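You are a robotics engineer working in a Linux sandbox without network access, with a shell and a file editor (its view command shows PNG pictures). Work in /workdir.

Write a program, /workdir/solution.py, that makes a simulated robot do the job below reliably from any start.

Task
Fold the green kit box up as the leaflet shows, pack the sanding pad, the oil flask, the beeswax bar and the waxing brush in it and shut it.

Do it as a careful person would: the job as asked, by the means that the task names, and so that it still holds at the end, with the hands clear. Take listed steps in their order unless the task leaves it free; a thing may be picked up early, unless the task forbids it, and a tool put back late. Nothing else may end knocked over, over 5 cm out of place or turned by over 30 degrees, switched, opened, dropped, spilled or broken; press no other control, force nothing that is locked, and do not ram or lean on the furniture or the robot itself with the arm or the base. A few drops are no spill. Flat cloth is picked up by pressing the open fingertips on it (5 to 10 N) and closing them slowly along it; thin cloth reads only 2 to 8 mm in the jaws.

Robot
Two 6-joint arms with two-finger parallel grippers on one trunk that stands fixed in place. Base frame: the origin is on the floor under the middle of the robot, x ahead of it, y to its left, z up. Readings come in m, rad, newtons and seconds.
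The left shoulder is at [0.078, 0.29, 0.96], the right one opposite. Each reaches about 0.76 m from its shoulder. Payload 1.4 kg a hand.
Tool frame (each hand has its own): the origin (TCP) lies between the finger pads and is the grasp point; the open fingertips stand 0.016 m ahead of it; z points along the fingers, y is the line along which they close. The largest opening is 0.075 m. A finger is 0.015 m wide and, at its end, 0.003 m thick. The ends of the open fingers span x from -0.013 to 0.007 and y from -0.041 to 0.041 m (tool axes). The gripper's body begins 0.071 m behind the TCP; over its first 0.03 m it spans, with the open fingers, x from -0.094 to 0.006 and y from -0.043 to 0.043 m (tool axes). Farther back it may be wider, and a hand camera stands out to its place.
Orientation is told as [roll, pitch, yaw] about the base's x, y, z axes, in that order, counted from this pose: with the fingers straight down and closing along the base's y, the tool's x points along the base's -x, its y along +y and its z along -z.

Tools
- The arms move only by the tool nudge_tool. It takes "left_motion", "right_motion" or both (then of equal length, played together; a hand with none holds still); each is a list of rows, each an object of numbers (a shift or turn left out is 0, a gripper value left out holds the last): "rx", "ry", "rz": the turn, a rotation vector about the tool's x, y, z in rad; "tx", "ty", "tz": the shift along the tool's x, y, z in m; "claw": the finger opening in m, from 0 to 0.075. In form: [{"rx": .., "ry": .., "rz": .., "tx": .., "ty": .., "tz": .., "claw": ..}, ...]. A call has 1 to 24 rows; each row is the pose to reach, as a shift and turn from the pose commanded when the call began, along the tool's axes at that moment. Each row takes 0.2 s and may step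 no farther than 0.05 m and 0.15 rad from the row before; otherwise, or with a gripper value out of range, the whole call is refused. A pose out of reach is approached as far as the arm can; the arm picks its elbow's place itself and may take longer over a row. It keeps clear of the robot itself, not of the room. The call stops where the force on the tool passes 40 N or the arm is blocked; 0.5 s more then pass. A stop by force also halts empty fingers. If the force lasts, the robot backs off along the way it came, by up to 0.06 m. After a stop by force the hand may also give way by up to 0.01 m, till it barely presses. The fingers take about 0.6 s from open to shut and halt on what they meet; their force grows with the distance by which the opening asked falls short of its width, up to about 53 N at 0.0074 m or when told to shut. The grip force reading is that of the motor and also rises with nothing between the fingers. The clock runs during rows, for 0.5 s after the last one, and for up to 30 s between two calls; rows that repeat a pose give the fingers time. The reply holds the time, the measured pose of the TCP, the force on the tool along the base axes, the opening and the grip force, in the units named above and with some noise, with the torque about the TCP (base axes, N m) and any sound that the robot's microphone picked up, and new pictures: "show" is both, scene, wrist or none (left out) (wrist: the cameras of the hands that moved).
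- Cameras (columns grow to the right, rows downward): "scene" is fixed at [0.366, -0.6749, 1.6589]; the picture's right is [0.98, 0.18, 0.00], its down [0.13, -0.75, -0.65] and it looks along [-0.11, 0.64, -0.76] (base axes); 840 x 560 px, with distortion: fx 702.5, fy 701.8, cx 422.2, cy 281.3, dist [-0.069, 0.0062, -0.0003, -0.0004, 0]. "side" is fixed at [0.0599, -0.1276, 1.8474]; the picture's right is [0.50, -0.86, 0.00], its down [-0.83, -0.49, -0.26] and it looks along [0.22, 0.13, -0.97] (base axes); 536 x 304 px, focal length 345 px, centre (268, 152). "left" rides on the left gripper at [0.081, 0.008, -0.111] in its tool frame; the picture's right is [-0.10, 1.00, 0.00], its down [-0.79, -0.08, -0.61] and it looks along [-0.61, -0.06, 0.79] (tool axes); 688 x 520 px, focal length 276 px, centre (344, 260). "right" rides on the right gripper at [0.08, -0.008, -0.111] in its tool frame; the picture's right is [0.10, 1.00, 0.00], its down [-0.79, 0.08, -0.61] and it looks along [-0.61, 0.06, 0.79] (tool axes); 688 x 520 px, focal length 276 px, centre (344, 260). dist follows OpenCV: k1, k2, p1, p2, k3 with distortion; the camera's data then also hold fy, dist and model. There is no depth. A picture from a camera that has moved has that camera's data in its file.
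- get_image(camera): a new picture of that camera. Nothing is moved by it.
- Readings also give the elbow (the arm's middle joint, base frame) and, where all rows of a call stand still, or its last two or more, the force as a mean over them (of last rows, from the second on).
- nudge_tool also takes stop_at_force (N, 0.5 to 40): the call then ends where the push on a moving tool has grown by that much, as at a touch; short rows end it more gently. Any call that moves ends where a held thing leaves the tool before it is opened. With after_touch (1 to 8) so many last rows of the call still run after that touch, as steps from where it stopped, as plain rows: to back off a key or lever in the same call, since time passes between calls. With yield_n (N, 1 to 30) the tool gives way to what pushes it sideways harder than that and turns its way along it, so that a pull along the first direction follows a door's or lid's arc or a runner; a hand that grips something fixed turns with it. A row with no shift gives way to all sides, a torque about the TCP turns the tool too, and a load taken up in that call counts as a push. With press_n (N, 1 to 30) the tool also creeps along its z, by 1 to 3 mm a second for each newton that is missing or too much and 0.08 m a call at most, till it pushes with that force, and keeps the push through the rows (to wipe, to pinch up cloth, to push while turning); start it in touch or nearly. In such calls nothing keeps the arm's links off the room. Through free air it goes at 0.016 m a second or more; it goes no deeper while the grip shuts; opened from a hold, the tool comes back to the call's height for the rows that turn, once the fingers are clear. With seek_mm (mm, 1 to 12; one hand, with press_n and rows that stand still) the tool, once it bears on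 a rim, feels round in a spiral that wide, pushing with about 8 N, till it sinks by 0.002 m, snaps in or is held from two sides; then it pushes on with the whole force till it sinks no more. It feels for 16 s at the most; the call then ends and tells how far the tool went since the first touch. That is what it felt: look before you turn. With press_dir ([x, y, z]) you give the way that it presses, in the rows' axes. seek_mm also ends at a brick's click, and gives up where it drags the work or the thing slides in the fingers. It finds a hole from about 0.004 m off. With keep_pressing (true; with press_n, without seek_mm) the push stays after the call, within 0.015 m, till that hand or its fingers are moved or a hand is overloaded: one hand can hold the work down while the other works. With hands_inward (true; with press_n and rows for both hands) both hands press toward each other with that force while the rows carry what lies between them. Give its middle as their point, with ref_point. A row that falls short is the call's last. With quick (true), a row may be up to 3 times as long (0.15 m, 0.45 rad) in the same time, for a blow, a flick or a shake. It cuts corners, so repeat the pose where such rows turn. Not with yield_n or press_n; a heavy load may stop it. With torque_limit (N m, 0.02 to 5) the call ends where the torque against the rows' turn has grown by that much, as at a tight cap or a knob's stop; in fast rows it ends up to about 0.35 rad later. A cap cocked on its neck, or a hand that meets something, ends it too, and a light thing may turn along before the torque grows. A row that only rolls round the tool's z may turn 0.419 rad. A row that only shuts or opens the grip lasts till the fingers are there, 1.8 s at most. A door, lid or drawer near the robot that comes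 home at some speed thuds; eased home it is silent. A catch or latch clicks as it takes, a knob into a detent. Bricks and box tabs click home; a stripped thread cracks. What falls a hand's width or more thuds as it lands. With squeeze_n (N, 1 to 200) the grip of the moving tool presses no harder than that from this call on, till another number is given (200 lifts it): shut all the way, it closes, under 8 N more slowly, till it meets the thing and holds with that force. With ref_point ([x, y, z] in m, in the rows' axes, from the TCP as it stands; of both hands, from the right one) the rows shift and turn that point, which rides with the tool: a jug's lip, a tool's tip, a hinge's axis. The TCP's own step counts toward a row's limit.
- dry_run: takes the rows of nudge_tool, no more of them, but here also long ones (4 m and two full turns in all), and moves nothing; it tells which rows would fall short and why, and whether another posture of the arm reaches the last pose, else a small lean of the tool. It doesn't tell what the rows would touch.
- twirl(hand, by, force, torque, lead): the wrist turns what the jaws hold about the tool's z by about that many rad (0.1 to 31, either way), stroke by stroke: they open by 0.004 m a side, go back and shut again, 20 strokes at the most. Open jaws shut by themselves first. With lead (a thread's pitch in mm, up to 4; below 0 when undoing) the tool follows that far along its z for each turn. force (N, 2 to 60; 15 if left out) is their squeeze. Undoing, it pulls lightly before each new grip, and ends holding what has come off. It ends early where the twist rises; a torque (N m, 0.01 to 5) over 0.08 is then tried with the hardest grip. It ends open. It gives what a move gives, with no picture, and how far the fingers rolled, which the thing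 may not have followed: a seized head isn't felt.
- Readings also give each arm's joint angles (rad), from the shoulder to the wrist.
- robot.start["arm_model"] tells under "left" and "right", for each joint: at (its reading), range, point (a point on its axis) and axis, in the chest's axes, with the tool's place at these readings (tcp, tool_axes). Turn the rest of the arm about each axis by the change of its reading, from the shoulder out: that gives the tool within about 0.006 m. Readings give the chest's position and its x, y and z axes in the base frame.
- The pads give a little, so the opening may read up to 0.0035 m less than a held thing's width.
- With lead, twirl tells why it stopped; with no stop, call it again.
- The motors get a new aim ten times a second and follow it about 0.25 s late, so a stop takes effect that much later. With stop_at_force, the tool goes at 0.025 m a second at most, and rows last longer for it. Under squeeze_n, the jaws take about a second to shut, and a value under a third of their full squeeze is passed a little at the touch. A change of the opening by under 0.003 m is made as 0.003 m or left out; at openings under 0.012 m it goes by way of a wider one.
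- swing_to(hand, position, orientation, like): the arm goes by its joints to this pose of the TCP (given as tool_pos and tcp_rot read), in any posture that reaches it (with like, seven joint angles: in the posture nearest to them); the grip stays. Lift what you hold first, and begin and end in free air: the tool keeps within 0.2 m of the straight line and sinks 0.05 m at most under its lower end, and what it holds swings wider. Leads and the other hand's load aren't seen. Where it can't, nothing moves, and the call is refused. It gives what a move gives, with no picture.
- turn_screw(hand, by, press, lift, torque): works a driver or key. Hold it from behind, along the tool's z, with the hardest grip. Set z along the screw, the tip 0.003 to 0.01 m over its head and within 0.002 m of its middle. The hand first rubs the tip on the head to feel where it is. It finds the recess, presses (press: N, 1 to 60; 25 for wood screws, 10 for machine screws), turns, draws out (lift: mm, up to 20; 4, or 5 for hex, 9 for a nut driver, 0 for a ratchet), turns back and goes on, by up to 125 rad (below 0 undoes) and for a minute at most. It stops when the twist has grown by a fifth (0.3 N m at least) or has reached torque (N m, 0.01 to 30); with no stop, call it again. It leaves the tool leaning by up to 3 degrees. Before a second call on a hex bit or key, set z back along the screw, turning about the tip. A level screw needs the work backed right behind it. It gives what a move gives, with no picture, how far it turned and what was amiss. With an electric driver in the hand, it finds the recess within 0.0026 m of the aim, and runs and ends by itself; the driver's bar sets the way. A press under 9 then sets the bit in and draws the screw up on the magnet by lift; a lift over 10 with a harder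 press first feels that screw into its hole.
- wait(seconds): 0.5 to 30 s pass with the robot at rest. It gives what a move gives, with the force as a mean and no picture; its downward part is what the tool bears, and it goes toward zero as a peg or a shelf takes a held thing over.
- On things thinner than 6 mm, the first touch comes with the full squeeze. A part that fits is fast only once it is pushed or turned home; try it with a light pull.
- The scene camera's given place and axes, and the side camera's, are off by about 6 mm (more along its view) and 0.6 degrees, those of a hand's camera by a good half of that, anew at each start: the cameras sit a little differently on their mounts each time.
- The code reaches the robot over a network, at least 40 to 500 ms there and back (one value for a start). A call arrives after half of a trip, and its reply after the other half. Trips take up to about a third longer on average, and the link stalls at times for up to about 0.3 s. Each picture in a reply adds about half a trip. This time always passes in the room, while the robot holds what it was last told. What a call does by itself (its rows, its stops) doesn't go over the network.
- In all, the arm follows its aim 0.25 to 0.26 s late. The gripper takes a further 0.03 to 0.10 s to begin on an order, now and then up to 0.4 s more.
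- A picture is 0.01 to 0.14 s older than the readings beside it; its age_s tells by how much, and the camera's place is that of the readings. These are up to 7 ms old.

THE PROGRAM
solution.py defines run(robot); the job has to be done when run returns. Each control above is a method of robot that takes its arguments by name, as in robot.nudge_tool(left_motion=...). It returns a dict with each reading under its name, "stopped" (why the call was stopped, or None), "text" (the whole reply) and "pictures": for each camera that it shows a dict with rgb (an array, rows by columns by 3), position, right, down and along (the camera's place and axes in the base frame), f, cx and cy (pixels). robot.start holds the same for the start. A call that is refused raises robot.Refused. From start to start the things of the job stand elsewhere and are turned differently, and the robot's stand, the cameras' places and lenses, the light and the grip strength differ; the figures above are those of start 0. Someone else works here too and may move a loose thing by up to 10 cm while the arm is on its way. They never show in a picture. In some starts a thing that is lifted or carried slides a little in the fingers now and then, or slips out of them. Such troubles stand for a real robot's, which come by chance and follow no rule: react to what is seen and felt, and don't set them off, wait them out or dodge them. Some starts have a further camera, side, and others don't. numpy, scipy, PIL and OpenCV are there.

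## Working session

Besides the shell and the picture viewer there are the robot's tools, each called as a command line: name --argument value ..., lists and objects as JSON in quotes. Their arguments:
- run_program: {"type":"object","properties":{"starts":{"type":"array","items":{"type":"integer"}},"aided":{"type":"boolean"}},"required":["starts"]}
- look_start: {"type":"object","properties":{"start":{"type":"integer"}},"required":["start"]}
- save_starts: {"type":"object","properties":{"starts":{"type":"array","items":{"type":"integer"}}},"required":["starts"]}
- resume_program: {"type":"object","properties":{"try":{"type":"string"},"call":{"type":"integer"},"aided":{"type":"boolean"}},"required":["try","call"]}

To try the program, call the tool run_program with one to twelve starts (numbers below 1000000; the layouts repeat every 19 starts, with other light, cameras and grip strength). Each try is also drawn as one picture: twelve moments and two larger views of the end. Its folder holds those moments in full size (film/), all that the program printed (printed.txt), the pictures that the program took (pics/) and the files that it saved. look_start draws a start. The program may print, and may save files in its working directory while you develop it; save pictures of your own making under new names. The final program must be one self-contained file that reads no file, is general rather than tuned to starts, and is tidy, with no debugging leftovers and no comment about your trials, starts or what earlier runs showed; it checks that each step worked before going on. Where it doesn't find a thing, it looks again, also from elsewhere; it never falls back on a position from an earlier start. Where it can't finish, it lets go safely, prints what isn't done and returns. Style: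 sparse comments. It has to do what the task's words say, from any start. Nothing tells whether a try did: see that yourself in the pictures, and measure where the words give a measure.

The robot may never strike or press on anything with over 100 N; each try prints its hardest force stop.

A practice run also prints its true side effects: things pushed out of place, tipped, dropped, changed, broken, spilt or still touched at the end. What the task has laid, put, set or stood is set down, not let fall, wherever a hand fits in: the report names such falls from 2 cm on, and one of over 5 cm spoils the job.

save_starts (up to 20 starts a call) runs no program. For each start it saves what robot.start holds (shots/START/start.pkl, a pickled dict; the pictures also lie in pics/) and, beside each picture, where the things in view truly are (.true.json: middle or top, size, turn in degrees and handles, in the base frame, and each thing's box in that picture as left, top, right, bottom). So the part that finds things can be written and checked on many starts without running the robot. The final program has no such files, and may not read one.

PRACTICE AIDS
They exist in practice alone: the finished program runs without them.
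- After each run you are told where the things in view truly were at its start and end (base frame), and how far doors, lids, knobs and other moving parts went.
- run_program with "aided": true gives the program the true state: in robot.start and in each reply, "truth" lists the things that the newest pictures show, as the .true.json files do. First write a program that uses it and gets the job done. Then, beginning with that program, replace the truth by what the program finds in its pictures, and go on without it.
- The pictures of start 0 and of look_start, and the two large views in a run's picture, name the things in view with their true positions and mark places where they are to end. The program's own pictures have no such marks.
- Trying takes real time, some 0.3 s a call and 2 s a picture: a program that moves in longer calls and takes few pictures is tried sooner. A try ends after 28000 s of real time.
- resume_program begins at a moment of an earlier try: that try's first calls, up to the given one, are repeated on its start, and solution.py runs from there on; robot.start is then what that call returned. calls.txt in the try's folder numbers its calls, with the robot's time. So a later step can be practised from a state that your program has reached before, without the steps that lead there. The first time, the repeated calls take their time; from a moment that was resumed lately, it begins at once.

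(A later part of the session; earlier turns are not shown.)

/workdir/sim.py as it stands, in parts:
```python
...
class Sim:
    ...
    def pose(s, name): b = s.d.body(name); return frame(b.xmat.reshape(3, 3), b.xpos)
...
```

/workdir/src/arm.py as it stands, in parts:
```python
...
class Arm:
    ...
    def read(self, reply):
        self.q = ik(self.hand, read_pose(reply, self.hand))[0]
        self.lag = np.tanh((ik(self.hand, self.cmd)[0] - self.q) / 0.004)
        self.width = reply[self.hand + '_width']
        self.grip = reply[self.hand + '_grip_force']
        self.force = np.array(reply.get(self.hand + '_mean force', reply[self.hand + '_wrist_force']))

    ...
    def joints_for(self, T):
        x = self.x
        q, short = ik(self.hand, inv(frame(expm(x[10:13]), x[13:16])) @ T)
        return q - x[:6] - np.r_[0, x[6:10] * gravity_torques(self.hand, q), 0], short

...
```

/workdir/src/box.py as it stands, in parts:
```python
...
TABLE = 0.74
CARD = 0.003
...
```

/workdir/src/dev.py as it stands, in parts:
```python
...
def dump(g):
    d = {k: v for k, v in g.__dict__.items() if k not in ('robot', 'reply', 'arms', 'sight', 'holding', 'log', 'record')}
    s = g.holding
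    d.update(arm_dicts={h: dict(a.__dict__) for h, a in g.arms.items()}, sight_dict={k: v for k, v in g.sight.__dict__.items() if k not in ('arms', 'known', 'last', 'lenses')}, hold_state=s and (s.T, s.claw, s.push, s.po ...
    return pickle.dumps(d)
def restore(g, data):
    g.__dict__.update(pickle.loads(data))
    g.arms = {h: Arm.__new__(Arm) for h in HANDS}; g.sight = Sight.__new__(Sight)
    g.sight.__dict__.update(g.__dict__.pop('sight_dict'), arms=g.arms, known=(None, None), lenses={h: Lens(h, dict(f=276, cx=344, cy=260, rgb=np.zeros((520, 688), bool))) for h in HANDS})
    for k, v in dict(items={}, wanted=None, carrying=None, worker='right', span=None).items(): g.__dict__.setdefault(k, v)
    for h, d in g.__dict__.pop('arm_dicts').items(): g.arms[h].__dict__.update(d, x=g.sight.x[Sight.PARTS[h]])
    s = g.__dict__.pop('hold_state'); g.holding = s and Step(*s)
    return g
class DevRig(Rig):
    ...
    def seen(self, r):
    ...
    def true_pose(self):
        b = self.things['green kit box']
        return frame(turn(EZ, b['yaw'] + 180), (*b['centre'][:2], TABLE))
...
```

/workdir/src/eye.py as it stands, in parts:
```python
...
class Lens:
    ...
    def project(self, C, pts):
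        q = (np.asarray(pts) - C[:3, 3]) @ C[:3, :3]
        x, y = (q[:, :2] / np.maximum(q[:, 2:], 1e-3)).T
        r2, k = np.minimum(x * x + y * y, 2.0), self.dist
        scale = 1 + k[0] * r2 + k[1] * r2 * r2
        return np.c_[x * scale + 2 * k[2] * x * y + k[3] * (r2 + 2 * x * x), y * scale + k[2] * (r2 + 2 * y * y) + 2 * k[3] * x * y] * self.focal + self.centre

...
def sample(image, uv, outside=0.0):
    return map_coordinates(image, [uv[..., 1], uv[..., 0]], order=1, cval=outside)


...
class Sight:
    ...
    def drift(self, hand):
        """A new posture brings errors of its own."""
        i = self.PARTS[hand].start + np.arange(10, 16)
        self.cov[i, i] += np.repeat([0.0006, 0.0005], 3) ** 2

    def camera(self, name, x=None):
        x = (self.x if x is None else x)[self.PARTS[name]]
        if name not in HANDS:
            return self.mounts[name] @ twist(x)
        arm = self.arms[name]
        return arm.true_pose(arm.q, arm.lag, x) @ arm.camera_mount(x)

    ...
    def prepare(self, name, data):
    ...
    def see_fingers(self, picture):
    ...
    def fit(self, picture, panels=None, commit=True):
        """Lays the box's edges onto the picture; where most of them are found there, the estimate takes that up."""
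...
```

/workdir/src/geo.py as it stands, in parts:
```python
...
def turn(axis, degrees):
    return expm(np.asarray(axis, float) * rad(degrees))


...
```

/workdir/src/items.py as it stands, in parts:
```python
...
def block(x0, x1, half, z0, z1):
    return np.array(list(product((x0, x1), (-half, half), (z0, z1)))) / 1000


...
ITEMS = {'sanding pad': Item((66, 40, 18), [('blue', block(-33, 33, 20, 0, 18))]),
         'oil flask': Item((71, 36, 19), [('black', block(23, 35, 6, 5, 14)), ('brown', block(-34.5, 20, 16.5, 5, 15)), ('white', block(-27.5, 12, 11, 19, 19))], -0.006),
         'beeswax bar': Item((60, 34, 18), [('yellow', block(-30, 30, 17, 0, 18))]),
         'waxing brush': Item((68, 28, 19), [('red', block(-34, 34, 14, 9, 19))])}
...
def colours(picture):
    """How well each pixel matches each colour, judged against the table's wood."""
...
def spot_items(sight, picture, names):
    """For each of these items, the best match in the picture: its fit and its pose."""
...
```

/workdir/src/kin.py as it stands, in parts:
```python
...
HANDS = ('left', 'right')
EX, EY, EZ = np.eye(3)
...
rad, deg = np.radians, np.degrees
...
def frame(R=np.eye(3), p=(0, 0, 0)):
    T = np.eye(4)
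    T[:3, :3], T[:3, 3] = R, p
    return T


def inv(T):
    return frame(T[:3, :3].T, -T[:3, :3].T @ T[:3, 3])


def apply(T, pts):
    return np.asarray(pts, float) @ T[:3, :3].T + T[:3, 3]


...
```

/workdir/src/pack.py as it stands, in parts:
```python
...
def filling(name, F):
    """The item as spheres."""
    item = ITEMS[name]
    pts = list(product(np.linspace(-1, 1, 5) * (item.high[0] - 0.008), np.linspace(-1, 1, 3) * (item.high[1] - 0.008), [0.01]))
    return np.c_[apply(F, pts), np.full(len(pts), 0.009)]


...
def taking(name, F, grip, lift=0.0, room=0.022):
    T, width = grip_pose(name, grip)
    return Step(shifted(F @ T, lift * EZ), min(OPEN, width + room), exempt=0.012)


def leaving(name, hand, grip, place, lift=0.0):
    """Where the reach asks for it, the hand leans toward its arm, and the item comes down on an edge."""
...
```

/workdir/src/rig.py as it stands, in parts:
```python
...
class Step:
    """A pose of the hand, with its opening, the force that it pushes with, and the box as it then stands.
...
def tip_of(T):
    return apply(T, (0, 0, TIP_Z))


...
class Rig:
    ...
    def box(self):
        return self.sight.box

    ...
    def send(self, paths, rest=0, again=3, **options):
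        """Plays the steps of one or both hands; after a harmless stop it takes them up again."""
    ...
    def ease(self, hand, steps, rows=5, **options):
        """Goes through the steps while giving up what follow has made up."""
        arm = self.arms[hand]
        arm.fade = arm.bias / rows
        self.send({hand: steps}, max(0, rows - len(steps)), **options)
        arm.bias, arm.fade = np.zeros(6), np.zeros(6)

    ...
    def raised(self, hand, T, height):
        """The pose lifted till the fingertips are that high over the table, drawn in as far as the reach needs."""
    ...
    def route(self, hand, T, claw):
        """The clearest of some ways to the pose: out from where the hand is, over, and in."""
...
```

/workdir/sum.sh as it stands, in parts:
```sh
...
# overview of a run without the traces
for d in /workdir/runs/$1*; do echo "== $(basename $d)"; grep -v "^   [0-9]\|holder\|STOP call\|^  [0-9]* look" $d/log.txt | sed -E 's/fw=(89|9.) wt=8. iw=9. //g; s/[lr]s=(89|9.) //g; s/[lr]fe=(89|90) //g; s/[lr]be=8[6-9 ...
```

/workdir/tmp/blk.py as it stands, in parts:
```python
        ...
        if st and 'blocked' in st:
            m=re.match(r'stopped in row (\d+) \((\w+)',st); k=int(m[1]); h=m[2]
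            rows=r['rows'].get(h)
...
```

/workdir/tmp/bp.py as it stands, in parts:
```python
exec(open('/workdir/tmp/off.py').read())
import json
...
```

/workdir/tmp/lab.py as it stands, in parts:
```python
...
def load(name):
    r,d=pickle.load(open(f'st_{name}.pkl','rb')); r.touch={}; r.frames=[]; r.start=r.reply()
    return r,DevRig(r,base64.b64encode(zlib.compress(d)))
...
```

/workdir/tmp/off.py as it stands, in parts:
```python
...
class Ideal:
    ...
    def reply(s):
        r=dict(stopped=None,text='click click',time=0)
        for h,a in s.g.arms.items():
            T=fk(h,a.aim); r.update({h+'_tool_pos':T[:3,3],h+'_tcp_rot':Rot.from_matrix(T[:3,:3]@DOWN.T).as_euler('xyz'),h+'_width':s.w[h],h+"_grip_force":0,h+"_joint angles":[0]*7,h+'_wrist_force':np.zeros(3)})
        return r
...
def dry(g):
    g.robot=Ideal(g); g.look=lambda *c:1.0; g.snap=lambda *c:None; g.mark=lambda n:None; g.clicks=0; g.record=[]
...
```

```bash
cd /workdir; for d in runs/045_start*; do echo "== $(basename $d) $(grep -a MARK $d/log.txt | awk '{printf "%s:%d ", substr($2,1,5), $3}')"; grep -a "SETBACK\|BADEST\|TROUBLE\|CRASH" $d/log.txt | sed -E 's/; the commanded.*//; s/\(the readings.*//; s/^=> ([0-9]+).*\|\| (m [0-9-]+ v[0-9]).*pose \[[^]]*\] -?[0-9.]+/\1 \2/;s/^=> ([0-9]+).*\|\|/\1/; s/SETBACK //; s/stopped in row//; s/the //g' | cut -c1-60 | uniq -c | awk '{$1=($1>1?$1"x":""); printf "%s;", $0}' | cut -c1-700; echo; done
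```

```text
== 045_start19 cal:42 peele:59 sides:253 front:287 rolle:341 tray:355 squar:369 backe:406 back:515 wings:586 folde:640 
 sanding pad is not where it was;2x oil flask has moved; sanding pad is not where it was; a pose is out of right arm's reach; oil flask is not where it was; sanding pad is not where it was; TROUBLE could not find sanding pad;

== 045_start20 cal:34 peele:64 sides:222 front:256 rolle:300 tray:314 squar:328 backe:362 back:461 wings:534 folde:562 
 7 (right hand): arm was blocked (hand on something outside); right hand did not go where it was told; a pose is out of right arm's reach; waxing brush is not where it was; a pose is out of left arm's reach; oil flask is not where it was;2x sanding pad is not where it was; no way to carry beeswax bar; sanding pad has slipped out; no way to carry beeswax bar; sanding pad is not where it was; no way to carry beeswax bar; sanding pad has slipped out; no way to carry beeswax bar; sanding pad has slipped out; no way to carry beeswax bar; sanding pad is not where it was; no way to carry beeswax bar; sanding pad is not where it was; no way to carry beeswax bar; sanding pad is not where it was; no w

== 045_start21 cal:38 peele:68 sides:245 front:277 rolle:330 tray:344 squar:358 backe:392 back:497 wings:602 folde:661 
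 a pose is out of right arm's reach;3x right hand did not go where it was told; TROUBLE could not set waxing brush down;

== 045_start23 cal:36 peele:66 sides:269 front:309 rolle:360 tray:372 squar:372 backe:408 
 7 (left hand): arm was blocked; 6 (right hand): arm was blocked (hand on something outside); 4 (right hand): arm was blocked (forearm on other arm); 6 (right hand): arm was blocked (hand on something outside); 5 (left hand): arm was blocked (hand on something outside); 4 (right hand): arm was blocked (hand on something outside); 6 (right hand): arm was blocked (hand on something outside); TROUBLE could not lift left wing;

== 045_start25 cal:34 peele:65 sides:257 front:297 rolle:347 tray:361 squar:361 backe:399 back:554 wings:644 folde:707 packe:1023 shut:1101 
 6 (right hand): arm was blocked (hand on something outside); 7 (right hand): force on tool passed its limit at 40 N; 660 m 19 v0 fl:-9/0 BADEST; beeswax bar is not where it was; a pose is out of right arm's reach; waxing brush does not go down; oil flask is not where it was;10x beeswax bar is not where it was; 1093 m 0 v3 bw:92/86 li:93/76 fl:87/93 lbe:84/89 rbe:84/89 B;

== 045_start26 cal:35 peele:65 sides:243 front:283 rolle:389 rolle:432 rolle:473 
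 3 (right hand): force on tool passed its limit at 40 N; 1 (left hand): held thing left tool;3x front wall has not come between jaws; TROUBLE could not fold front wall;

== 045_start27 cal:37 peele:66 sides:322 front:362 rolle:428 tray:444 squar:458 backe:494 back:596 wings:705 folde:765 
4x 6 (right hand): arm was blocked; 7 (right hand): arm was blocked (hand on something outside); 8 (right hand): arm was blocked (hand on something outside); 596 m 15 v0 fl:13/3 BADEST; 7 (right hand): arm was blocked (hand on something outside); beeswax bar is not where it was; oil flask is not where it was; beeswax bar is not where it was; oil flask is not where it was; beeswax bar is not where it was; oil flask is not where it was; beeswax bar is not where it was; oil flask is not where it was; beeswax bar is not where it was; oil flask is not where it was; beeswax bar is not where it was; oil flask has moved; beeswax bar is not where it was; oil flask is not where it was; beeswax bar is 

== 045_start29 cal:34 peele:64 sides:282 front:320 rolle:365 tray:383 squar:397 backe:433 back:526 wings:607 folde:700 
 7 (left hand): arm was blocked; 249 m 1 v3 lbe:-15/-7 BADEST; 7 (right hand): arm was blocked (hand on something outside); no way to carry sanding pad; 21 (right hand): force on tool passed its limit at 40 N; 15 (right hand): force on tool passed its limit at 40 N;18x no way to carry sanding pad; TROUBLE could not pack sanding pad;

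== 045_start30 cal:28 peele:58 sides:211 front:250 rolle:296 tray:312 squar:326 backe:361 back:499 wings:578 
 6 (left hand): arm was blocked (hand on something outside); 1 (right hand): arm was blocked (hand on something outside); right hand fell short of a pose; TROUBLE box is not to be seen;

== 045_start35 cal:34 peele:51 sides:206 front:248 rolle:306 tray:320 squar:334 backe:368 back:465 wings:575 folde:602 
 3 (left hand): force on tool passed its limit at 40 N; waxing brush has moved; TROUBLE could not find beeswax bar;

== 045_start36 cal:34 peele:64 sides:252 front:290 rolle:343 tray:357 squar:373 backe:419 back:513 wings:633 folde:661 packe:836 shut:890 
2x 7 (left hand): arm was blocked; 7 (left hand): arm was blocked (hand on something outside); 3 (right hand): force on tool passed its limit at 40 N; 7 (left hand): arm was blocked (hand on something outside);7x oil flask has moved; oil flask is not where it was;2x oil flask has moved; oil flask is not where it was;

== 045_start37 cal:36 peele:66 sides:211 front:243 rolle:289 tray:305 squar:319 backe:353 back:454 wings:526 folde:602 packe:732 
 3 (left hand): force on tool passed its limit at 40 N; beeswax bar is not where it was; sanding pad is not where it was; oil flask is not where it was; right hand did not go where it was told; 778 m 0 v3 bw:96/9 li:47/39 fl:52/60 BADEST; box is not where it was; 813 m 0 v3 bw:95/16 fl:52/67 BADEST; box is not where it was; 849 m 0 v3 bw:95/17 li:47/51 fl:52/68 BADEST; box is not where it was; 885 m 0 v3 bw:95/18 li:46/51 fl:52/70 BADEST; TROUBLE could not shut lid;
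```

```bash
cd /workdir; cat > pl.sh <<'EOF'
#!/bin/bash
# pl.sh RUN MARK nlines width : the log after a mark, compact
awk -v m="MARK $2" 'f{print} index($0,m)==1{f=1}' /workdir/runs/$1/log.txt | sed -E 's/fw=(89|9.) wt=8. iw=9. //g; s/[lr](s|fe|be|w)=(7[5-9]|8.|9.) //g; s/ +/ /g; s/\[ /[/g; s/np.float64//g; s/load \[[^]]*\] //; s/; the commanded.*//; s/\.([] ])/\1/g' | head -${3:-30} | cut -c1-${4:-130}
EOF
chmod +x pl.sh; ./pl.sh 045_start19 folded 42; echo; ./pl.sh 045_start21 folded 14
```

```text
 641 see r pad [1 -3] 1 flask [-1 1] 0 brush [-5 -3] 0
 643 see r bar [0 1] -1
r carry waxing brush (180, 12, 10) [-41 23] (0, 0) cost 6.2
 646 see r brush [-0 -2] 1
 647 r err [-2 -1.4 -1.1] w 50/50 g 0 bw=16 fl=52 | 0.383 0.188 180
 648 r err [-1.5 -0.9 -1 ] w 50/50 g 0 bw=16 fl=52 | 0.383 0.188 180
 649 see r brush [1 -2] 0
 650 r err [1.5 0.1 0.1] w 50/50 g 0 bw=16 fl=52 | 0.383 0.188 180
 651 r err [-0.6 -1.2 -0.7] w 50/50 g 0 bw=16 fl=52 | 0.383 0.188 180
 652 r err [-0.2 0 -0.4] w 50/50 g 0 bw=16 fl=52 | 0.383 0.188 180
 652 r err [-0.2 0 -0.4] w 50/50 g 0 bw=16 fl=52 | 0.383 0.188 180
 grip 38 0.1
 657 look right 0.80 [1.4 -0.9 0.4] pose [-10.7 2.5] -0.1 
 658 r err [-0.2 -2.1 -2.2] w 28/-1 g 16 bw=16 fl=52 | 0.383 0.188 180
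 659 r err [-0.5 -0.2 -0.8] w 28/-1 g 16 bw=16 fl=52 | 0.383 0.188 180
 660 r err [0.2 0.2 0.8] w 28/-1 g 16 bw=16 fl=52 | 0.383 0.188 180
 661 r err [3.7 3.9 10.5] w 28/-1 g 16 bw=16 fl=52 | 0.383 0.188 180
 662 r err [3.1 4.1 13.3] w 28/-1 g 16 bw=16 fl=52 | 0.383 0.188 180
 662 r err [3.1 4.1 13.3] w 28/38 g 16 bw=16 fl=52 | 0.383 0.188 180
 665 see r brush [-3 -4] 2
r carry beeswax bar (0, -22, 0) [-41 -31] (0, 0) cost 1.8
 667 see r bar [-3 8] 1
 668 r err [-1.2 -0.1 2.8] w 56/56 g 0 bw=15 fl=52 | 0.380 0.185 -179
 669 r err [1.6 0.5 3.1] w 56/56 g 0 bw=15 fl=52 | 0.380 0.185 -179
 670 see r bar [-3 8] 0
 671 r err [3.4 2.3 10 ] w 56/56 g 0 bw=15 fl=52 | 0.380 0.185 -179
 672 r err [-0 1.1 2.2] w 56/56 g 0 bw=15 fl=52 | 0.380 0.185 -179
 673 r err [0.4 0.8 4.3] w 56/56 g 0 bw=15 fl=52 | 0.380 0.185 -179
 673 r err [0.4 0.8 4.3] w 56/56 g 0 bw=15 fl=52 | 0.380 0.185 -179
 grip 38 0.1
 678 look right 0.84 [-0.5 1.5 -0 ] pose [-8.4 4.7] -0.0 
 679 r err [-0.1 -6.5 -10.3] w 33/-1 g 16 bw=15 fl=52 | 0.380 0.185 -179
 680 r err [3.1 0.7 2.6] w 33/-1 g 16 bw=15 fl=52 | 0.380 0.185 -179
 681 r err [-1.5 0.1 4 ] w 33/-1 g 16 bw=15 fl=52 | 0.380 0.185 -179
 682 r err [-3.5 -3.7 -4.6] w 33/-1 g 16 bw=15 fl=52 | 0.380 0.185 -179
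 683 r err [-2.7 -1.7 -1.1] w 33/-1 g 16 bw=15 fl=52 | 0.380 0.185 -179
 683 r err [-2.7 -1.7 -1.1] w 33/44 g 16 bw=15 fl=52 | 0.380 0.185 -179
 686 see r bar [-17 0] -1
r carry sanding pad (0, -22, -10) [41 23] (0, 13) cost 3.4
 688 see r pad [-2 1] 0
 689 r err [-1.5 -2.1 -1.5] w 62/62 g 0 bw=15 fl=52 | 0.380 0.185 -179
 690 r err [-2.2 -0.7 -1.7] w 62/62 g 0 bw=15 fl=52 | 0.380 0.185 -179

 662 see r
 664 see r pad [-1 -1] 1
 666 see r flask [-3 0] -2 brush [-1 1] -2
 668 see r bar [2 -0] -2
r carry waxing brush (180, 0, 0) [-41 -31] (180, 13) cost 1.6
 670 see r brush [-1 -1] 0
 671 r err [-1.3 -1.1 0.2] w 50/50 g 0 bw=14 fl=53 | 0.380 0.183 176
 672 r err [1.8 -0.2 0.6] w 50/50 g 0 bw=14 fl=53 | 0.380 0.183 176
 673 see r brush [-1 -1] -1
 674 r err [1.5 0.3 -0.3] w 50/50 g 0 bw=14 fl=53 | 0.380 0.183 176
 675 r err [-1 -0.6 -0.3] w 50/50 g 0 bw=14 fl=53 | 0.380 0.183 176
 676 r err [-1.5 -0.1 -1.7] w 50/50 g 0 bw=14 fl=53 | 0.380 0.183 176
 676 r err [-1.5 -0.1 -1.7] w 50/50 g 0 bw=14 fl=53 | 0.380 0.183 176
 grip 32 0.1
```

```bash
cd /workdir; cat src/items.py; cat sheet.py | head -20
```

```text
# ---------------------------------------------------------------- the things to pack
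def block(x0, x1, half, z0, z1):
    return np.array(list(product((x0, x1), (-half, half), (z0, z1)))) / 1000


class Item:
    """Its frame lies under its middle, x along it. Its looks are coloured blocks, drawn one over the other; the last one is sought first."""

    def __init__(self, size, looks, middle=0.0):
        self.length, self.width, self.height = np.array(size) / 1000
        self.high = np.array([self.length / 2, self.width / 2, self.height])
        self.low = self.high * [-1, -1, 0]
        self.looks, self.middle = looks, middle


ITEMS = {'sanding pad': Item((66, 40, 18), [('blue', block(-33, 33, 20, 0, 18))]),
         'oil flask': Item((71, 36, 19), [('black', block(23, 35, 6, 5, 14)), ('brown', block(-34.5, 20, 16.5, 5, 15)), ('white', block(-27.5, 12, 11, 19, 19))], -0.006),
         'beeswax bar': Item((60, 34, 18), [('yellow', block(-30, 30, 17, 0, 18))]),
         'waxing brush': Item((68, 28, 19), [('red', block(-34, 34, 14, 9, 19))])}


def ramp(x, a, b):
    return np.clip((x - a) / (b - a), 0, 1)


def colours(picture):
    """How well each pixel matches each colour, judged against the table's wood."""
    red, green, blue = np.log(picture.rgb + 8).transpose(2, 0, 1)
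    u, v, light = red - green - 0.14, blue - green + 0.12, green - 5.07
    wood = (np.hypot(u, v) < 0.12) & (light > -0.5)
    if wood.sum() > 2000:
        u, v, light = (x - np.median(x[wood]) for x in (u, v, light))
    return {'blue': ramp(v, 0.26, 0.42) * ramp(-u, 0.18, 0.3),
            'yellow': ramp(-v, 0.22, 0.42) * ramp(np.abs(u - 0.05), 0.32, 0.22),
            'red': ramp(u, 0.24, 0.44),
            'brown': ramp(u, 0.04, 0.16) * ramp(-light, 0.15, 0.45),
            'white': ramp(v - u, 0.06, 0.18) * ramp(light, -0.2, 0.05) * ramp(np.hypot(u + 0.14, v - 0.13), 0.28, 0.18),
            'black': ramp(-light, 0.4, 0.8) * ramp(u, -0.45, -0.3) * ramp(v - u, 0.05, 0.2)}


def ground(box, eye, ray):
    """The frame, where the ray meets it, of what a thing seen along the ray lies on."""
    for name in ('lid', 'back wall', 'base'):
        F = box.frames[name] @ frame(p=EZ * CARD / 2)
        point = eye + ray * ((F[:3, 3] - eye) @ F[:3, 2] + 0.012) / (ray @ F[:3, 2]) - 0.012 * F[:3, 2]
        if F[2, 2] > 0.7 and within(PANELS[name].outline, apply(inv(F), point)):
            return frame(F[:3, :3], point)
    return frame(p=eye + ray * (TABLE + 0.012 - eye[2]) / ray[2] - 0.012 * EZ)


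def match_item(picture, C, item, F, shades):
    """Lays the item's looks onto the picture near the frame F. Gives how well they fit, from 0 to 1, and the pose."""
    around = picture.project(C, apply(F, block(-65, 65, 65, 0, 20)))
    (x0, y0), (x1, y1) = np.clip([around.min(0), around.max(0)], 0, picture.clear.shape[::-1]).astype(int)
    clear = picture.clear[y0:y1, x0:x1]
    gains = [0 * clear] + [(2 * shades[colour][y0:y1, x0:x1] - 0.8) * clear for colour, _ in item.looks]

    def pose(v):
        return F @ frame(turn(EZ, v[2]), (v[0], v[1], 0))

    def outlines(v):
        return [cv2.convexHull(np.int32(8 * (picture.project(C, apply(pose(v), corners)) - (x0, y0)))) for _, corners in item.looks]

    def drawn(v):
        mask = np.zeros(clear.shape, np.uint8)
        for i, outline in enumerate(outlines(v)):
            cv2.fillConvexPoly(mask, outline, i + 1, shift=3)
        return mask

    def score(v):
        return np.choose(drawn(v), gains).sum()

    best = max((np.array([*-turn(EZ, yaw)[:2, 0] * item.middle, yaw]) for yaw in range(0, 360, 20)), key=score)
    for scale in (4, 4, 2, 2, 1, 1, 0.5):
        best = max(best + np.vstack([np.zeros(3), np.eye(3), -np.eye(3)]) * scale * (0.001, 0.001, 2), key=score)
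    mask = drawn(best) > 0
    area = max(mask.sum(), sum(cv2.contourArea(outline) for outline in outlines(best)[:2]) / 64, 1)
    near, far = (cv2.dilate(np.uint8(mask), np.ones(2 * [int(np.sqrt(area) * by) + 3])) for by in (0.15, 0.5))
    spill = 2 * shades[item.looks[-1][0]][y0:y1, x0:x1][far > near].sum()
    return (score(best) / 1.2 - spill) / area, pose(best)


def spot_items(sight, picture, names):
    """For each of these items, the best match in the picture: its fit and its pose."""
    C, shades, found = sight.camera(picture.camera), colours(picture), {}
    for name in names:
        item = ITEMS[name]
        colour, corners = item.looks[-1]
        _, _, stats, centres = cv2.connectedComponentsWithStats(np.uint8(cv2.blur(shades[colour], (3, 3)) * picture.clear > 0.45))
        for size, uv in zip(stats[1:, 4], centres[1:]):
            ray = unit(picture.on_plane(C, uv, TABLE)[0] - C[:3, 3])
            if size < 20 or ray[2] > -0.3:
                continue
            F = ground(sight.box, C[:3, 3], ray)
            expected = cv2.contourArea(cv2.convexHull(np.float32(picture.project(C, apply(F, corners)))))
            if 0.3 < size / expected < 2.2 and 0.14 < F[0, 3] < 0.95 and abs(F[1, 3]) < 0.65:
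                fit, pose = match_item(picture, C, item, F, shades)
                if fit > found.get(name, (0.33,))[0]:
                    found[name] = fit, pose
    return found
import sys,glob,cv2,numpy as np
# usage: sheet.py run pattern cols scale [x0 y0 x1 y1] [from to]
run,pat,cols,sc=sys.argv[1],sys.argv[2],int(sys.argv[3]),float(sys.argv[4])
run=sorted(glob.glob(f'/workdir/runs/{run}*'))[0]
fs=[]
for p in pat.split(','): fs+=sorted(glob.glob(f'{run}/{p}.png'))
a=list(map(int,sys.argv[5:]))
if len(a) in (2,6): fs=fs[a[-2]:a[-1]]
ims=[]
for f in fs:
    im=cv2.imread(f)
    if len(a)>=4: im=im[a[1]:a[3],a[0]:a[2]]
    im=cv2.resize(im,None,fx=sc,fy=sc,interpolation=cv2.INTER_AREA if sc<1 else cv2.INTER_CUBIC)
    im=(255*(im/255.)**0.8).astype('u1')
    cv2.putText(im,f.split('/')[-1][:-4],(3,14),0,0.5,(0,255,255),1)
    ims.append(im)
H=max(i.shape[0] for i in ims);W=max(i.shape[1] for i in ims)
ims=[cv2.copyMakeBorder(i,0,H-i.shape[0],0,W-i.shape[1],0) for i in ims]
while len(ims)%cols: ims.append(np.zeros_like(ims[0]))
cv2.imwrite('/workdir/tmp/a.png',np.vstack([np.hstack(ims[k:k+cols]) for k in range(0,len(ims),cols)]))
```

```bash
cd /workdir; cat > tmp/miss.py <<'EOF'
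import re,glob,sys,cv2,numpy as np
ims=[]
for d in sorted(glob.glob(f'/workdir/runs/{sys.argv[1]}*')):
    L=open(d+'/log.txt').read().split('\n'); seen=set(); k=0
    for i,l in enumerate(L):
        m=re.match(r'SETBACK the (.*) (is not where|has moved)',l)
        if m and 'box' not in m[1] and m[0] not in seen:
            seen.add(m[0]); c=int(L[i-1].split()[0]); f=glob.glob(f'{d}/pics/*{c:03d}_*.png')
            if not f: print('no pic',d,c); continue
            im=cv2.resize(cv2.imread(f[0]),None,fx=.42,fy=.42,interpolation=cv2.INTER_AREA); im=(255*(im/255.)**0.8).astype('u1')
            cv2.putText(im,f'{d[-2:]} {c} {m[1].split()[1]} {m[2][:3]}',(3,14),0,0.5,(0,255,255),1); ims.append(im)
ims=ims[:20]
while len(ims)%5: ims.append(0*ims[0])
cv2.imwrite('/workdir/tmp/a.png',np.vstack([np.hstack(ims[k:k+5]) for k in range(0,len(ims),5)]))
EOF
ls runs/045_start19/pics | tail -3; python3 tmp/miss.py 045
```

```text
887_left.png
889_left.json
889_left.png
no pic /workdir/runs/045_start19 691
no pic /workdir/runs/045_start19 790
no pic /workdir/runs/045_start20 648
no pic /workdir/runs/045_start20 721
no pic /workdir/runs/045_start25 736
no pic /workdir/runs/045_start27 804
no pic /workdir/runs/045_start27 931
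no pic /workdir/runs/045_start35 647
no pic /workdir/runs/045_start36 729
no pic /workdir/runs/045_start36 789
no pic /workdir/runs/045_start37 614
no pic /workdir/runs/045_start37 652Traceback (most recent call last):
  File "/workdir/tmp/miss.py", line 14, in <module>
    cv2.imwrite('/workdir/tmp/a.png',np.vstack([np.hstack(ims[k:k+5]) for k in range(0,len(ims),5)]))
                                                ~~~~~~~~~^^^^^^^^^^^^
    return _nx.concatenate(arrs, 1, dtype=dtype, casting=casting)
           ~~~~~~~~~~~~~~~^^^^^^^^^^^^^^^^^^^^^^^^^^^^^^^^^^^^^^^
ValueError: all the input array dimensions except for the concatenation axis must match exactly, but along dimension 0, the array at index 0 has size 218 and the array at index 3 has size 235
```

View /workdir/tmp/a.png

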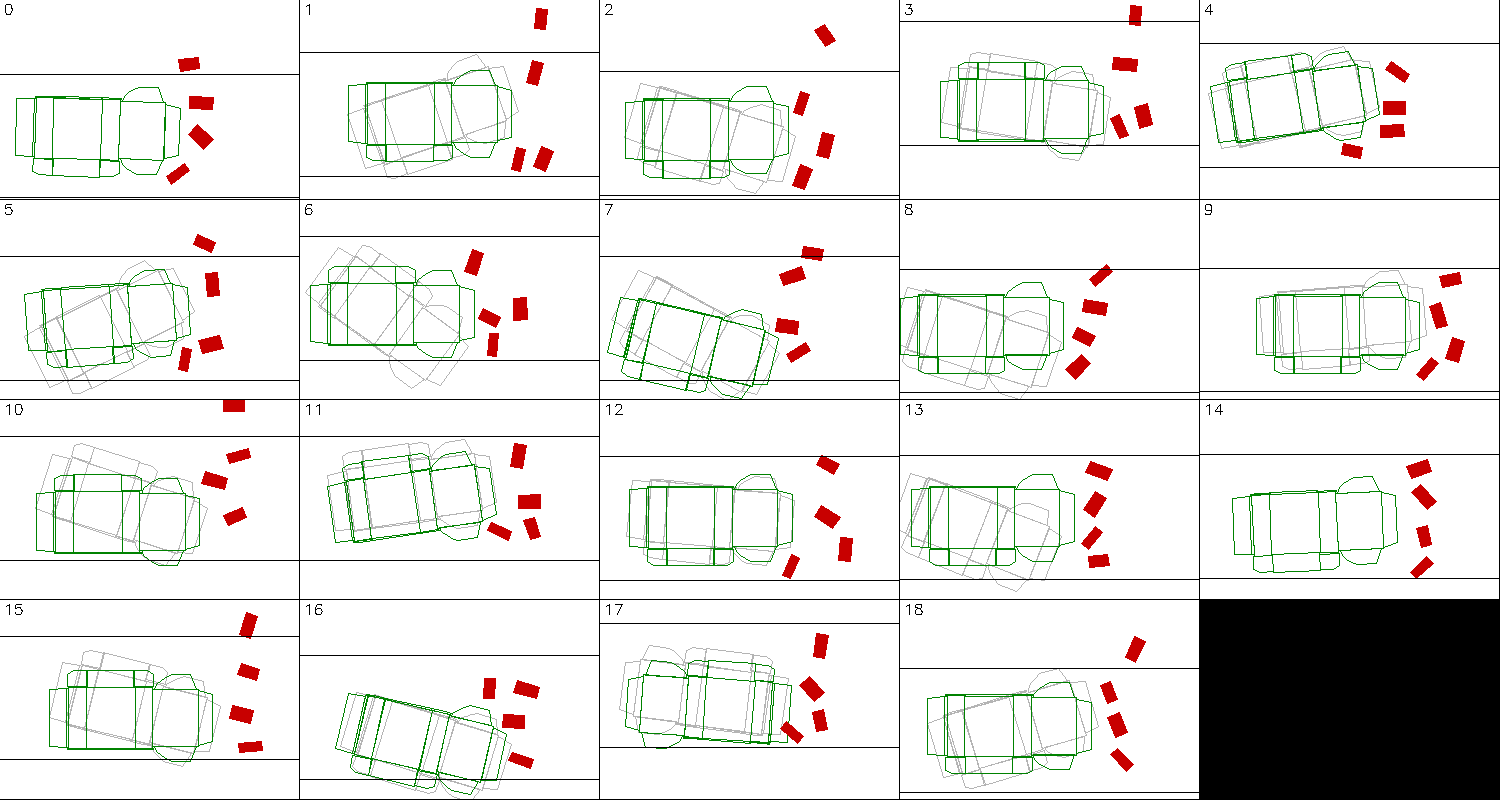

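```bash
cd /workdir; cat > tmp/pics.py <<'EOF'
import pickle,glob,re
def pics(d):
    log=pickle.load(open(d+'/log.pkl','rb')); fs=sorted([f for f in glob.glob(d+'/pics/*.png') if not f.split('/')[-1].startswith('000_')],key=lambda f:int(f.split('/')[-1].split('_')[0]))
    assert len(fs)==len(log),(len(fs),len(log))
    return {e['call']:dict(e,file=f) for e,f in zip(log,fs)}
EOF
python3 - <<'EOF'
import sys; sys.path.insert(0,'tmp'); from ed import *
sub('tmp/miss.py',"k=0\n","P=pics(d)\n")
sub('tmp/miss.py',"ims=[]\n","from pics import pics\nims=[]\n")
sub('tmp/miss.py',"glob.glob(f'{d}/pics/*{c:03d}_*.png')","[P[c]['file']]")
EOF
python3 tmp/miss.py 045
```

```text
(no output)
```

View /workdir/tmp/a.png

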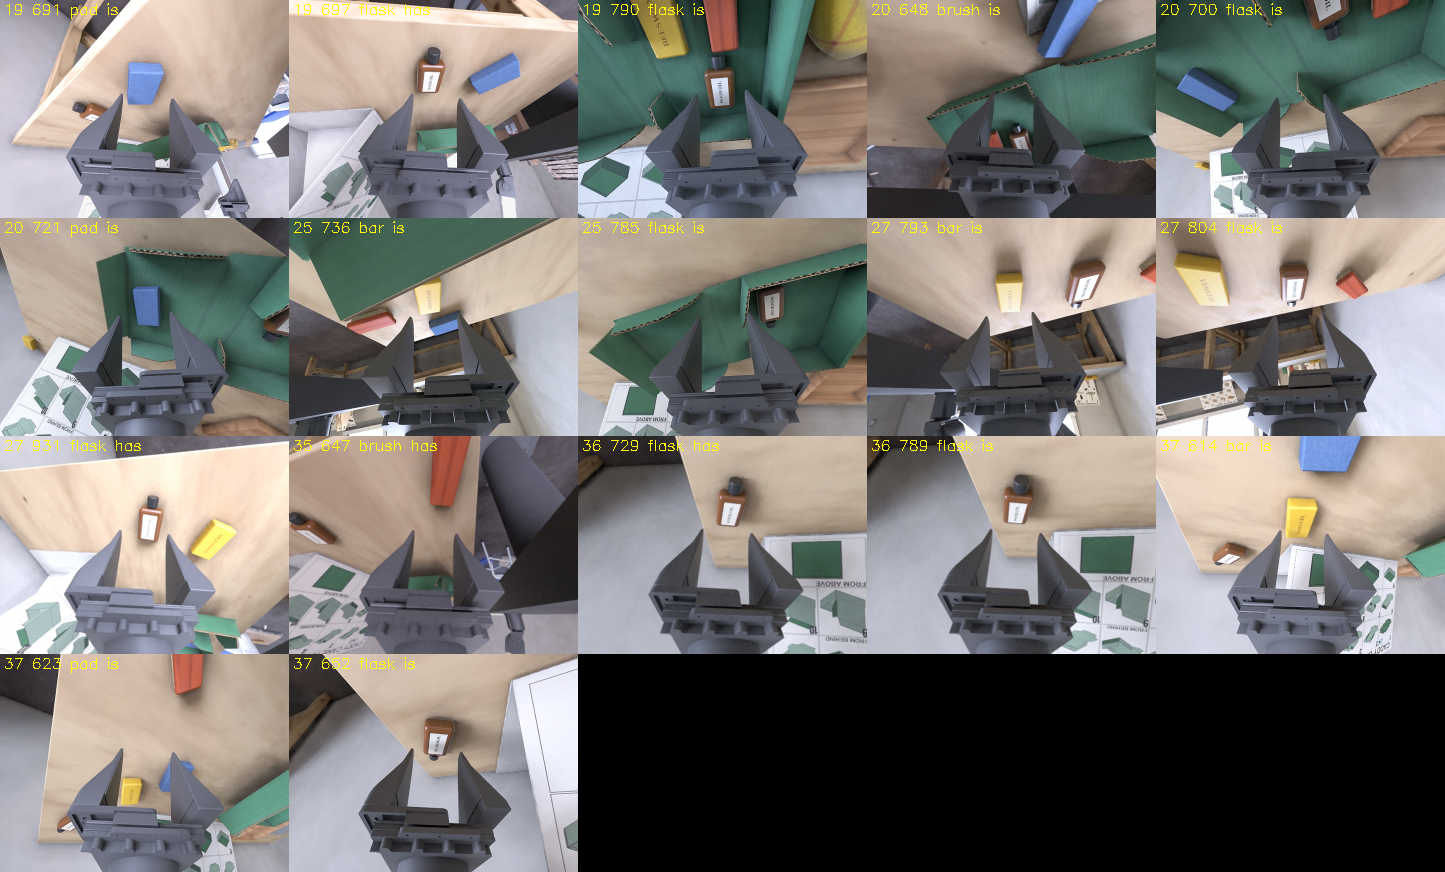

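```bash
cd /workdir; cat src/kin.py | sed -n '/^def chain/,$p'; grep -n "Q_LOW\s*,\|Q_LOW =\|Q_HIGH =\|BASES =" src/kin.py; cat > tmp/t1.py <<'EOF'
exec(open('/workdir/tmp/off.py').read())
from pics import pics
P=pics('/workdir/runs/045_start21'); g=restore(DevRig.__new__(DevRig),zlib.decompress(P[673]['state'])); dry(g); g.reply=g.robot.reply(); g.verbose=False
name='waxing brush'; h='right'; grip=(180,0,0); F=g.items[name]
g.send({h:[taking(name,F,grip,0.04)]}); 
place=(g.box.pose@frame(p=(-.041,-.031,CARD)),180,13)
T=g.raised(h,leaving(name,h,grip,place).T,0.085)
c,steps=g.route(h,T,None); print(c)
for s in steps[::3]: q,sh=g.arms[h].joints_for(s.T); print(deg(q).round(),round(sh,3),tip_of(s.T).round(2).tolist())
EOF
python3 tmp/t1.py
```

```text
def chain(hand, q):
    """The tool's pose, and a point and the axis of each joint."""
    R = expm(EZ * q[0])
    side = R[:, 1]
    pts = [BASES[hand], BASES[hand] + 0.02 * R[:, 0]]
    pts.append(pts[1] + UPPER * (R @ [np.sin(q[1]), 0, np.cos(q[1])]))
    a = q[1] + q[2] - FORE_BEND
    pts.append(pts[2] + FORE * (R @ [np.sin(a), 0, np.cos(a)]))
    R = R @ expm(EY * (q[1] + q[2] + q[3]))
    pts += 2 * [pts[3] + WRIST * R[:, 2]]
    axes = [EZ, side, side, side, R[:, 0]]
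    R = R @ expm(EX * q[4]) @ expm(EZ * q[5])
    axes.append(R[:, 2])
    return frame(R, pts[4] + R @ TOOL_OFFSET), np.array(pts), np.array(axes)


def fk(hand, q):
    return chain(hand, q)[0]


def ik(hand, T):
    """Joint angles of a tool pose, and the length by which the arm falls short (below 0: to spare)."""
    R = T[:3, :3]
    w = T[:3, 3] - R @ TOOL_OFFSET - BASES[hand]
    yaw = np.arctan2(w[1], w[0])
    L = expm(-EZ * yaw) @ R
    pitch = np.arctan2(L[0, 2], L[2, 2]) % (2 * np.pi)
    swing = -np.arcsin(np.clip(L[1, 2], -1, 1))
    roll = np.arctan2(L[1, 0], L[1, 1])
    r = np.hypot(w[0], w[1]) - 0.02 - WRIST * np.sin(pitch)
    h = w[2] - WRIST * np.cos(pitch)
    d = np.hypot(r, h)
    bend = np.arccos(np.clip((d * d - UPPER ** 2 - FORE ** 2) / (2 * UPPER * FORE), -1, 1))
    shoulder = np.arctan2(r, h) - np.arctan2(FORE * np.sin(bend), UPPER + FORE * np.cos(bend))
    elbow = bend + FORE_BEND
    return np.array([yaw, shoulder, elbow, pitch - shoulder - elbow, swing, roll]), d - UPPER - FORE


def jacobian(hand, q):
    T, pts, axes = chain(hand, q)
    return np.vstack([np.cross(axes, T[:3, 3] - pts).T, axes.T])


def read_pose(reply, hand):
    return frame(Rot.from_euler('xyz', reply[hand + '_tcp_rot']).as_matrix() @ DOWN, reply[hand + '_tool_pos'])
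54:Q_LOW = np.array([-2.55, -1.53, 0.27, -1.535, -1.535, -2.059])
55:Q_HIGH = np.array([2.55, 2.05, 3.05, 1.535, 1.535, 2.059])
56:BASES = {'left': np.array([0.06, 0.3, 0.96]), 'right': np.array([0.06, -0.3, 0.96])}
1.8411770535956995
[13. 47. 80. 53. -0. 28.] -0.086 [0.44, -0.19, 0.78]
[19. 45. 73. 61. -0. 32.] -0.068 [0.44, -0.14, 0.83]
[36. 49. 60. 64. -1. 45.] -0.043 [0.41, 0.01, 0.85]
[54. 53. 47. 66. -2. 57.] -0.023 [0.32, 0.15, 0.87]
[54. 58. 50. 59. -2. 58.] -0.026 [0.32, 0.16, 0.83]
```

```bash
cd /workdir; ./pl.sh 045_start21 folded 22 | tail -8; cat > tmp/t1.py <<'EOF'
exec(open('/workdir/tmp/off.py').read())
from pics import pics
d='/workdir/runs/045_start21'
P=pics(d); g=restore(DevRig.__new__(DevRig),zlib.decompress(P[673]['state'])); dry(g); g.reply=g.robot.reply(); g.verbose=False
name='waxing brush'; h='right'; grip=(180,0,0); F=g.items[name]
g.send({h:[taking(name,F,grip,0.0)]}); arm=g.arms[h]
g.carrying = h, apply(inv(arm.goal), filling(name, F)[1::3, :3]); g.wanted=name
g.ease(h, [Step(g.raised(h, arm.goal, height)) for height in (0.015, 0.03, 0.05)], rows=3)
place=(g.box.pose@frame(p=(-.041,-.031,CARD)),180,13)
T=g.raised(h,leaving(name,h,grip,place).T,0.085)
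c,steps=g.route(h,T,None); print(c)
for s in steps[::2]: q,sh=g.arms[h].joints_for(s.T); print(deg(q).round(),round(sh,3),tip_of(s.T).round(2).tolist())
EOF
python3 tmp/t1.py
```

```text
 680 look right 0.00 [-0 -0 0.2] pose [36 -166.6] 20.5 bw:14/0 li:1/40 fl:52/121
 682 look scene side 0.00 pose [36 -166.6] 20.5 bw:14/0 li:1/40 fl:52/121
SETBACK a pose is out of the right arm's reach
 688 look right 0.57 [-0.1 -0 0.2] pose [-24.9 -11.4] 6.5 bw:14/0 li:1/40 fl:52/121
 690 look scene side 0.69 pose [-24.3 -11.4] 6.0 bw:14/0 li:1/40 fl:52/121
 691 r err [-4.2 -27 23 ] w 28/-1 g 18 li=35 fl=123 | 0.339 0.357 154 tilt 2
SETBACK the right hand did not go where it was told
SETBACK the right hand did not go where it was told
2.69717536517043
[13. 46. 80. 54. -0. 28.] -0.085 [0.44, -0.19, 0.79]
[13. 44. 77. 60. -0. 28.] -0.078 [0.44, -0.19, 0.82]
[24. 47. 69. 62. -1. 37.] -0.059 [0.44, -0.09, 0.83]
[36. 49. 60. 64. -1. 45.] -0.043 [0.41, 0.01, 0.85]
[48. 52. 52. 65. -2. 53.] -0.029 [0.35, 0.11, 0.87]
[54. 54. 49. 64. -2. 57.] -0.025 [0.32, 0.15, 0.86]
[54. 58. 50. 59. -2. 58.] -0.026 [0.32, 0.16, 0.83]
```

```bash
cd /workdir; head -c 420 runs/045_start21/pics/$(ls runs/045_start21/pics | grep right.json | tail -1) | tr -d ' \n'; echo; grep -n "json" tmp/*.py | grep -i "rgb" | head -3 | cut -c1-260; sed -n '/^class Lens/,/^def /p' src/eye.py | head -50
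```

```text
{"position":[0.2346,0.1146,0.9657],"right":[-0.0545,0.9877,0.1471],"down":[0.7422,-0.0585,0.6676],"along":[0.6679,0.1455,-0.7298],"f":276.5,"cx":344.0,"cy":260.0,"age_s":0.029}
tmp/ins.py:12:        data=json.load(open(j)); data['rgb']=np.array(Image.open(f).convert('RGB'))
class Lens:
    def __init__(self, camera, data):
        self.camera = camera
        self.focal = np.array([data['f'], data.get('fy', data['f'])])
        self.centre = np.array([data['cx'], data['cy']]) - 0.5
        self.dist = np.array(data.get('dist', np.zeros(5)), float)
        self.clear = np.ones(np.shape(data['rgb'])[:2], np.float32)
        if camera in HANDS:
            self.clear[345:, 140:580] = 0

    def project(self, C, pts):
        q = (np.asarray(pts) - C[:3, 3]) @ C[:3, :3]
        x, y = (q[:, :2] / np.maximum(q[:, 2:], 1e-3)).T
        r2, k = np.minimum(x * x + y * y, 2.0), self.dist
        scale = 1 + k[0] * r2 + k[1] * r2 * r2
        return np.c_[x * scale + 2 * k[2] * x * y + k[3] * (r2 + 2 * x * x), y * scale + k[2] * (r2 + 2 * y * y) + 2 * k[3] * x * y] * self.focal + self.centre

    def on_plane(self, C, uv, z):
        flat = cv2.undistortPoints(((np.asarray(uv, float) - self.centre) / self.focal).reshape(-1, 1, 2), np.eye(3), self.dist)[:, 0]
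        rays = np.c_[flat, np.ones(len(flat))] @ C[:3, :3].T
        return C[:3, 3] + rays * ((z - C[2, 3]) / np.minimum(rays[:, 2], -1e-6))[:, None]

    def hide(self, C, spheres, margin):
        depth = (spheres[:, :3] - C[:3, 3]) @ C[:3, 2]
        reach = np.linalg.norm(spheres[:, :3] - C[:3, 3], axis=1)
        for uv, r, d, far in zip(self.project(C, spheres[:, :3]), spheres[:, 3] + margin, depth, reach):
            if d > max(1.2 * r, 0.4 * far):
                cv2.circle(self.clear, tuple(int(a) for a in uv), int(self.focal[0] * r * far / d / np.sqrt(d * d - r * r)) + 1, 0, -1)


class Picture(Lens):
    def __init__(self, camera, data):
        super().__init__(camera, data)
        self.rgb = cv2.GaussianBlur(np.asarray(data['rgb'], np.float32), (0, 0), 0.7)
        red, green, blue = self.rgb.transpose(2, 0, 1)
        self.green = (green - np.maximum(red, 0.85 * blue)) / (cv2.GaussianBlur(green + red, (0, 0), 5) + 10)


def sample(image, uv, outside=0.0):
```

```bash
cd /workdir; cat > tmp/iv.py <<'EOF'
# item detection on the logged pictures: python3 iv.py RUNS [verbose]
exec(open('/workdir/tmp/off.py').read())
from pics import pics
import json; from PIL import Image
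from multiprocessing import Pool
def load(e):
    g=restore(DevRig.__new__(DevRig),zlib.decompress(e['state'])); data=json.load(open(e['file'][:-3]+'json')); data['rgb']=np.array(Image.open(e['file']).convert('RGB'))
    p=g.sight.prepare(e['cam'],data)
    if e['cam'] in HANDS and e['cam']!=g.holder: g.sight.drift(e['cam']); g.sight.see_fingers(p)
    g.sight.fit(p); return g,p
def one(a):
    d,e=a; g,p=load(e); C=g.sight.camera(p.camera); found=spot_items(g.sight,p,ITEMS); out=[]
    for k,it in ITEMS.items():
        t=g.things.get(k)
        if not t or np.linalg.norm(g.true_pose()[:2,3]-g.box.pose[:2,3])>.025: continue
        F=g.box.pose@inv(g.true_pose())@frame(turn(EZ,t['yaw']),t['centre'])
        uv=p.project(C,apply(F,block(-30,30,15,9,9))); vis=sample(p.clear,uv).mean(); dist=np.linalg.norm(C[:3,3]-F[:3,3]); slant=dist/(C[2,3]-TABLE)
        inside=np.abs(apply(inv(g.box.pose),F[:3,3])[:2]).max()<.09
        if k in found:
            D=inv(F)@found[k][1]; r=(found[k][0],*(D[:2,3]*1000),(deg(np.arctan2(D[1,0],D[0,0]))+90)%(360 if 'flask' in k else 180)-90)
        else: r=(0,0,0,0)
        out.append((d[-2:],e['call'],k.split()[1],vis,dist,slant,inside,*r))
    return out
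if __name__=='__main__':
    jobs=[]
    for d in sorted(glob.glob(f'/workdir/runs/{sys.argv[1]}*')):
        P=pics(d); calls=[int(m) for m in re.findall(r'^  (\d+) see',open(d+'/log.txt').read(),re.M)]
        jobs+=[(d,P[c]) for c in calls[:32]]
    R=sum(Pool(2).map(one,jobs),[]); pickle.dump(R,open('/workdir/tmp/iv.pkl','wb'))
    for k in ('pad','flask','bar','brush'):
        for ins in (0,1):
            for lo,hi in ((1,1.45),(1.45,3.5)):
                r=np.array([x[7:] for x in R if x[2]==k and x[3]>.85 and x[4]<.42 and lo<x[5]<=hi and x[6]==ins]).reshape(-1,4); ok=r[r[:,0]>.42]
                if len(r): print(k,'in' if ins else 'out',hi,len(r),'found',len(ok),'flipped',(abs(ok[:,3])>60).sum(),'p90',np.percentile(np.c_[abs(ok[:,1:3]),abs((ok[:,3]+90)%180-90)],90,axis=0).round() if len(ok) else '')
    print('false',[(x[:3],round(x[7],2),round(x[8]),round(x[9])) for x in R if x[7]>.42 and x[4]<.42 and x[5]<3.5 and np.hypot(x[8],x[9])>22][:14])
EOF
export OMP_NUM_THREADS=1 OPENBLAS_NUM_THREADS=1; time python3 tmp/iv.py 045
```

```text
pad out 1.45 63 found 58 flipped 0 p90 [6. 4. 3.]
pad out 3.5 15 found 14 flipped 0 p90 [8. 6. 6.]
pad in 1.45 9 found 9 flipped 0 p90 [8. 6. 4.]
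flask out 1.45 77 found 72 flipped 28 p90 [17. 20.  3.]
flask out 3.5 11 found 10 flipped 2 p90 [20.  9. 21.]
flask in 1.45 10 found 8 flipped 3 p90 [15.  4.  4.]
flask in 3.5 3 found 2 flipped 0 p90 [4. 1. 8.]
bar out 1.45 59 found 45 flipped 0 p90 [4. 4. 2.]
bar out 3.5 3 found 2 flipped 0 p90 [7. 2. 1.]
bar in 1.45 6 found 5 flipped 0 p90 [16.  1.  1.]
brush out 1.45 28 found 28 flipped 0 p90 [4. 4. 2.]
brush out 3.5 7 found 7 flipped 0 p90 [5. 8. 3.]
brush in 1.45 6 found 6 flipped 0 p90 [9. 2. 2.]
brush in 3.5 4 found 0 flipped 0 p90 
false [(('19', 771, 'flask'), np.float32(0.49), -26, -3), (('20', 716, 'pad'), np.float64(0.55), 2, 29), (('27', 766, 'bar'), np.float32(0.5), 669, 265), (('27', 836, 'flask'), np.float32(0.62), 3, 26), (('27', 840, 'flask'), np.float64(0.7), 2, 27), (('27', 844, 'flask'), np.float64(0.63), 2, 22), (('27', 844, 'bar'), np.float64(0.83), 0, -22), (('27', 854, 'flask'), np.float64(0.56), -13, 22), (('27', 854, 'bar'), np.float32(0.6), 1, -22), (('27', 858, 'flask'), np.float32(0.51), 3, 26), (('27', 862, 'flask'), np.float64(0.73), 2, 25), (('27', 876, 'flask'), np.float64(0.78), 1, 23), (('27', 876, 'bar'), np.float32(0.48), 0, -22), (('27', 880, 'flask'), np.float32(0.56), 3, 26)]
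real	0m47.184s
user	1m15.124s
sys	0m4.166s
```

```bash
cd /workdir; cat > tmp/iv2.py <<'EOF'
__name__='x'; exec(open('/workdir/tmp/iv.py').read())
R=pickle.load(open('/workdir/tmp/iv.pkl','rb')); sel=[x for x in R if x[3]>.85 and x[4]<.42 and x[5]<3.5 and eval(sys.argv[1])]
sel=list({(x[0],x[2],x[6],round(x[4],1)):x for x in sel}.values())[:12]; ims=[]
for x in sel:
    g,p=load(pics(f'/workdir/runs/045_start{x[0]}')[x[1]]); k=[k for k in ITEMS if x[2] in k][0]; t=g.things[k]; C=g.sight.camera(p.camera)
    u,v=p.project(C,[apply(g.box.pose@inv(g.true_pose()),t['centre'])])[0].astype(int); sh=colours(p); r=int(.055*276/x[4])
    m=np.dstack([sh['brown'],sh['white'],sh['black']]) if 'flask' in k else np.dstack([sh[ITEMS[k].looks[0][0]]]*2+[1-p.clear])
    im=np.hstack([cv2.resize(cv2.getRectSubPix(np.float32(a),(2*r,2*r),(float(u),float(v))),(130,130)) for a in (p.rgb,255*m)]).clip(0,255).astype('u1')[...,::-1].copy()
    cv2.putText(im,f'{x[0]} {x[1]} {x[7]:.2f}',(3,12),0,0.45,(0,255,255),1); ims.append(im)
while len(ims)%4: ims.append(0*ims[0])
cv2.imwrite('/workdir/tmp/a.png',np.vstack([np.hstack(ims[k:k+4]) for k in range(0,len(ims),4)]))
EOF
python3 tmp/iv2.py "x[7]<=.42"; cp tmp/a.png tmp/b.png; python3 tmp/iv2.py "x[7]>.42 and abs(x[10])>60"; python3 -c "
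import cv2,numpy as np; cv2.imwrite('/workdir/tmp/a.png',np.vstack([cv2.imread('/workdir/tmp/b.png'),cv2.imread('/workdir/tmp/a.png')[:260]]))"
```

```text
(no output)
```

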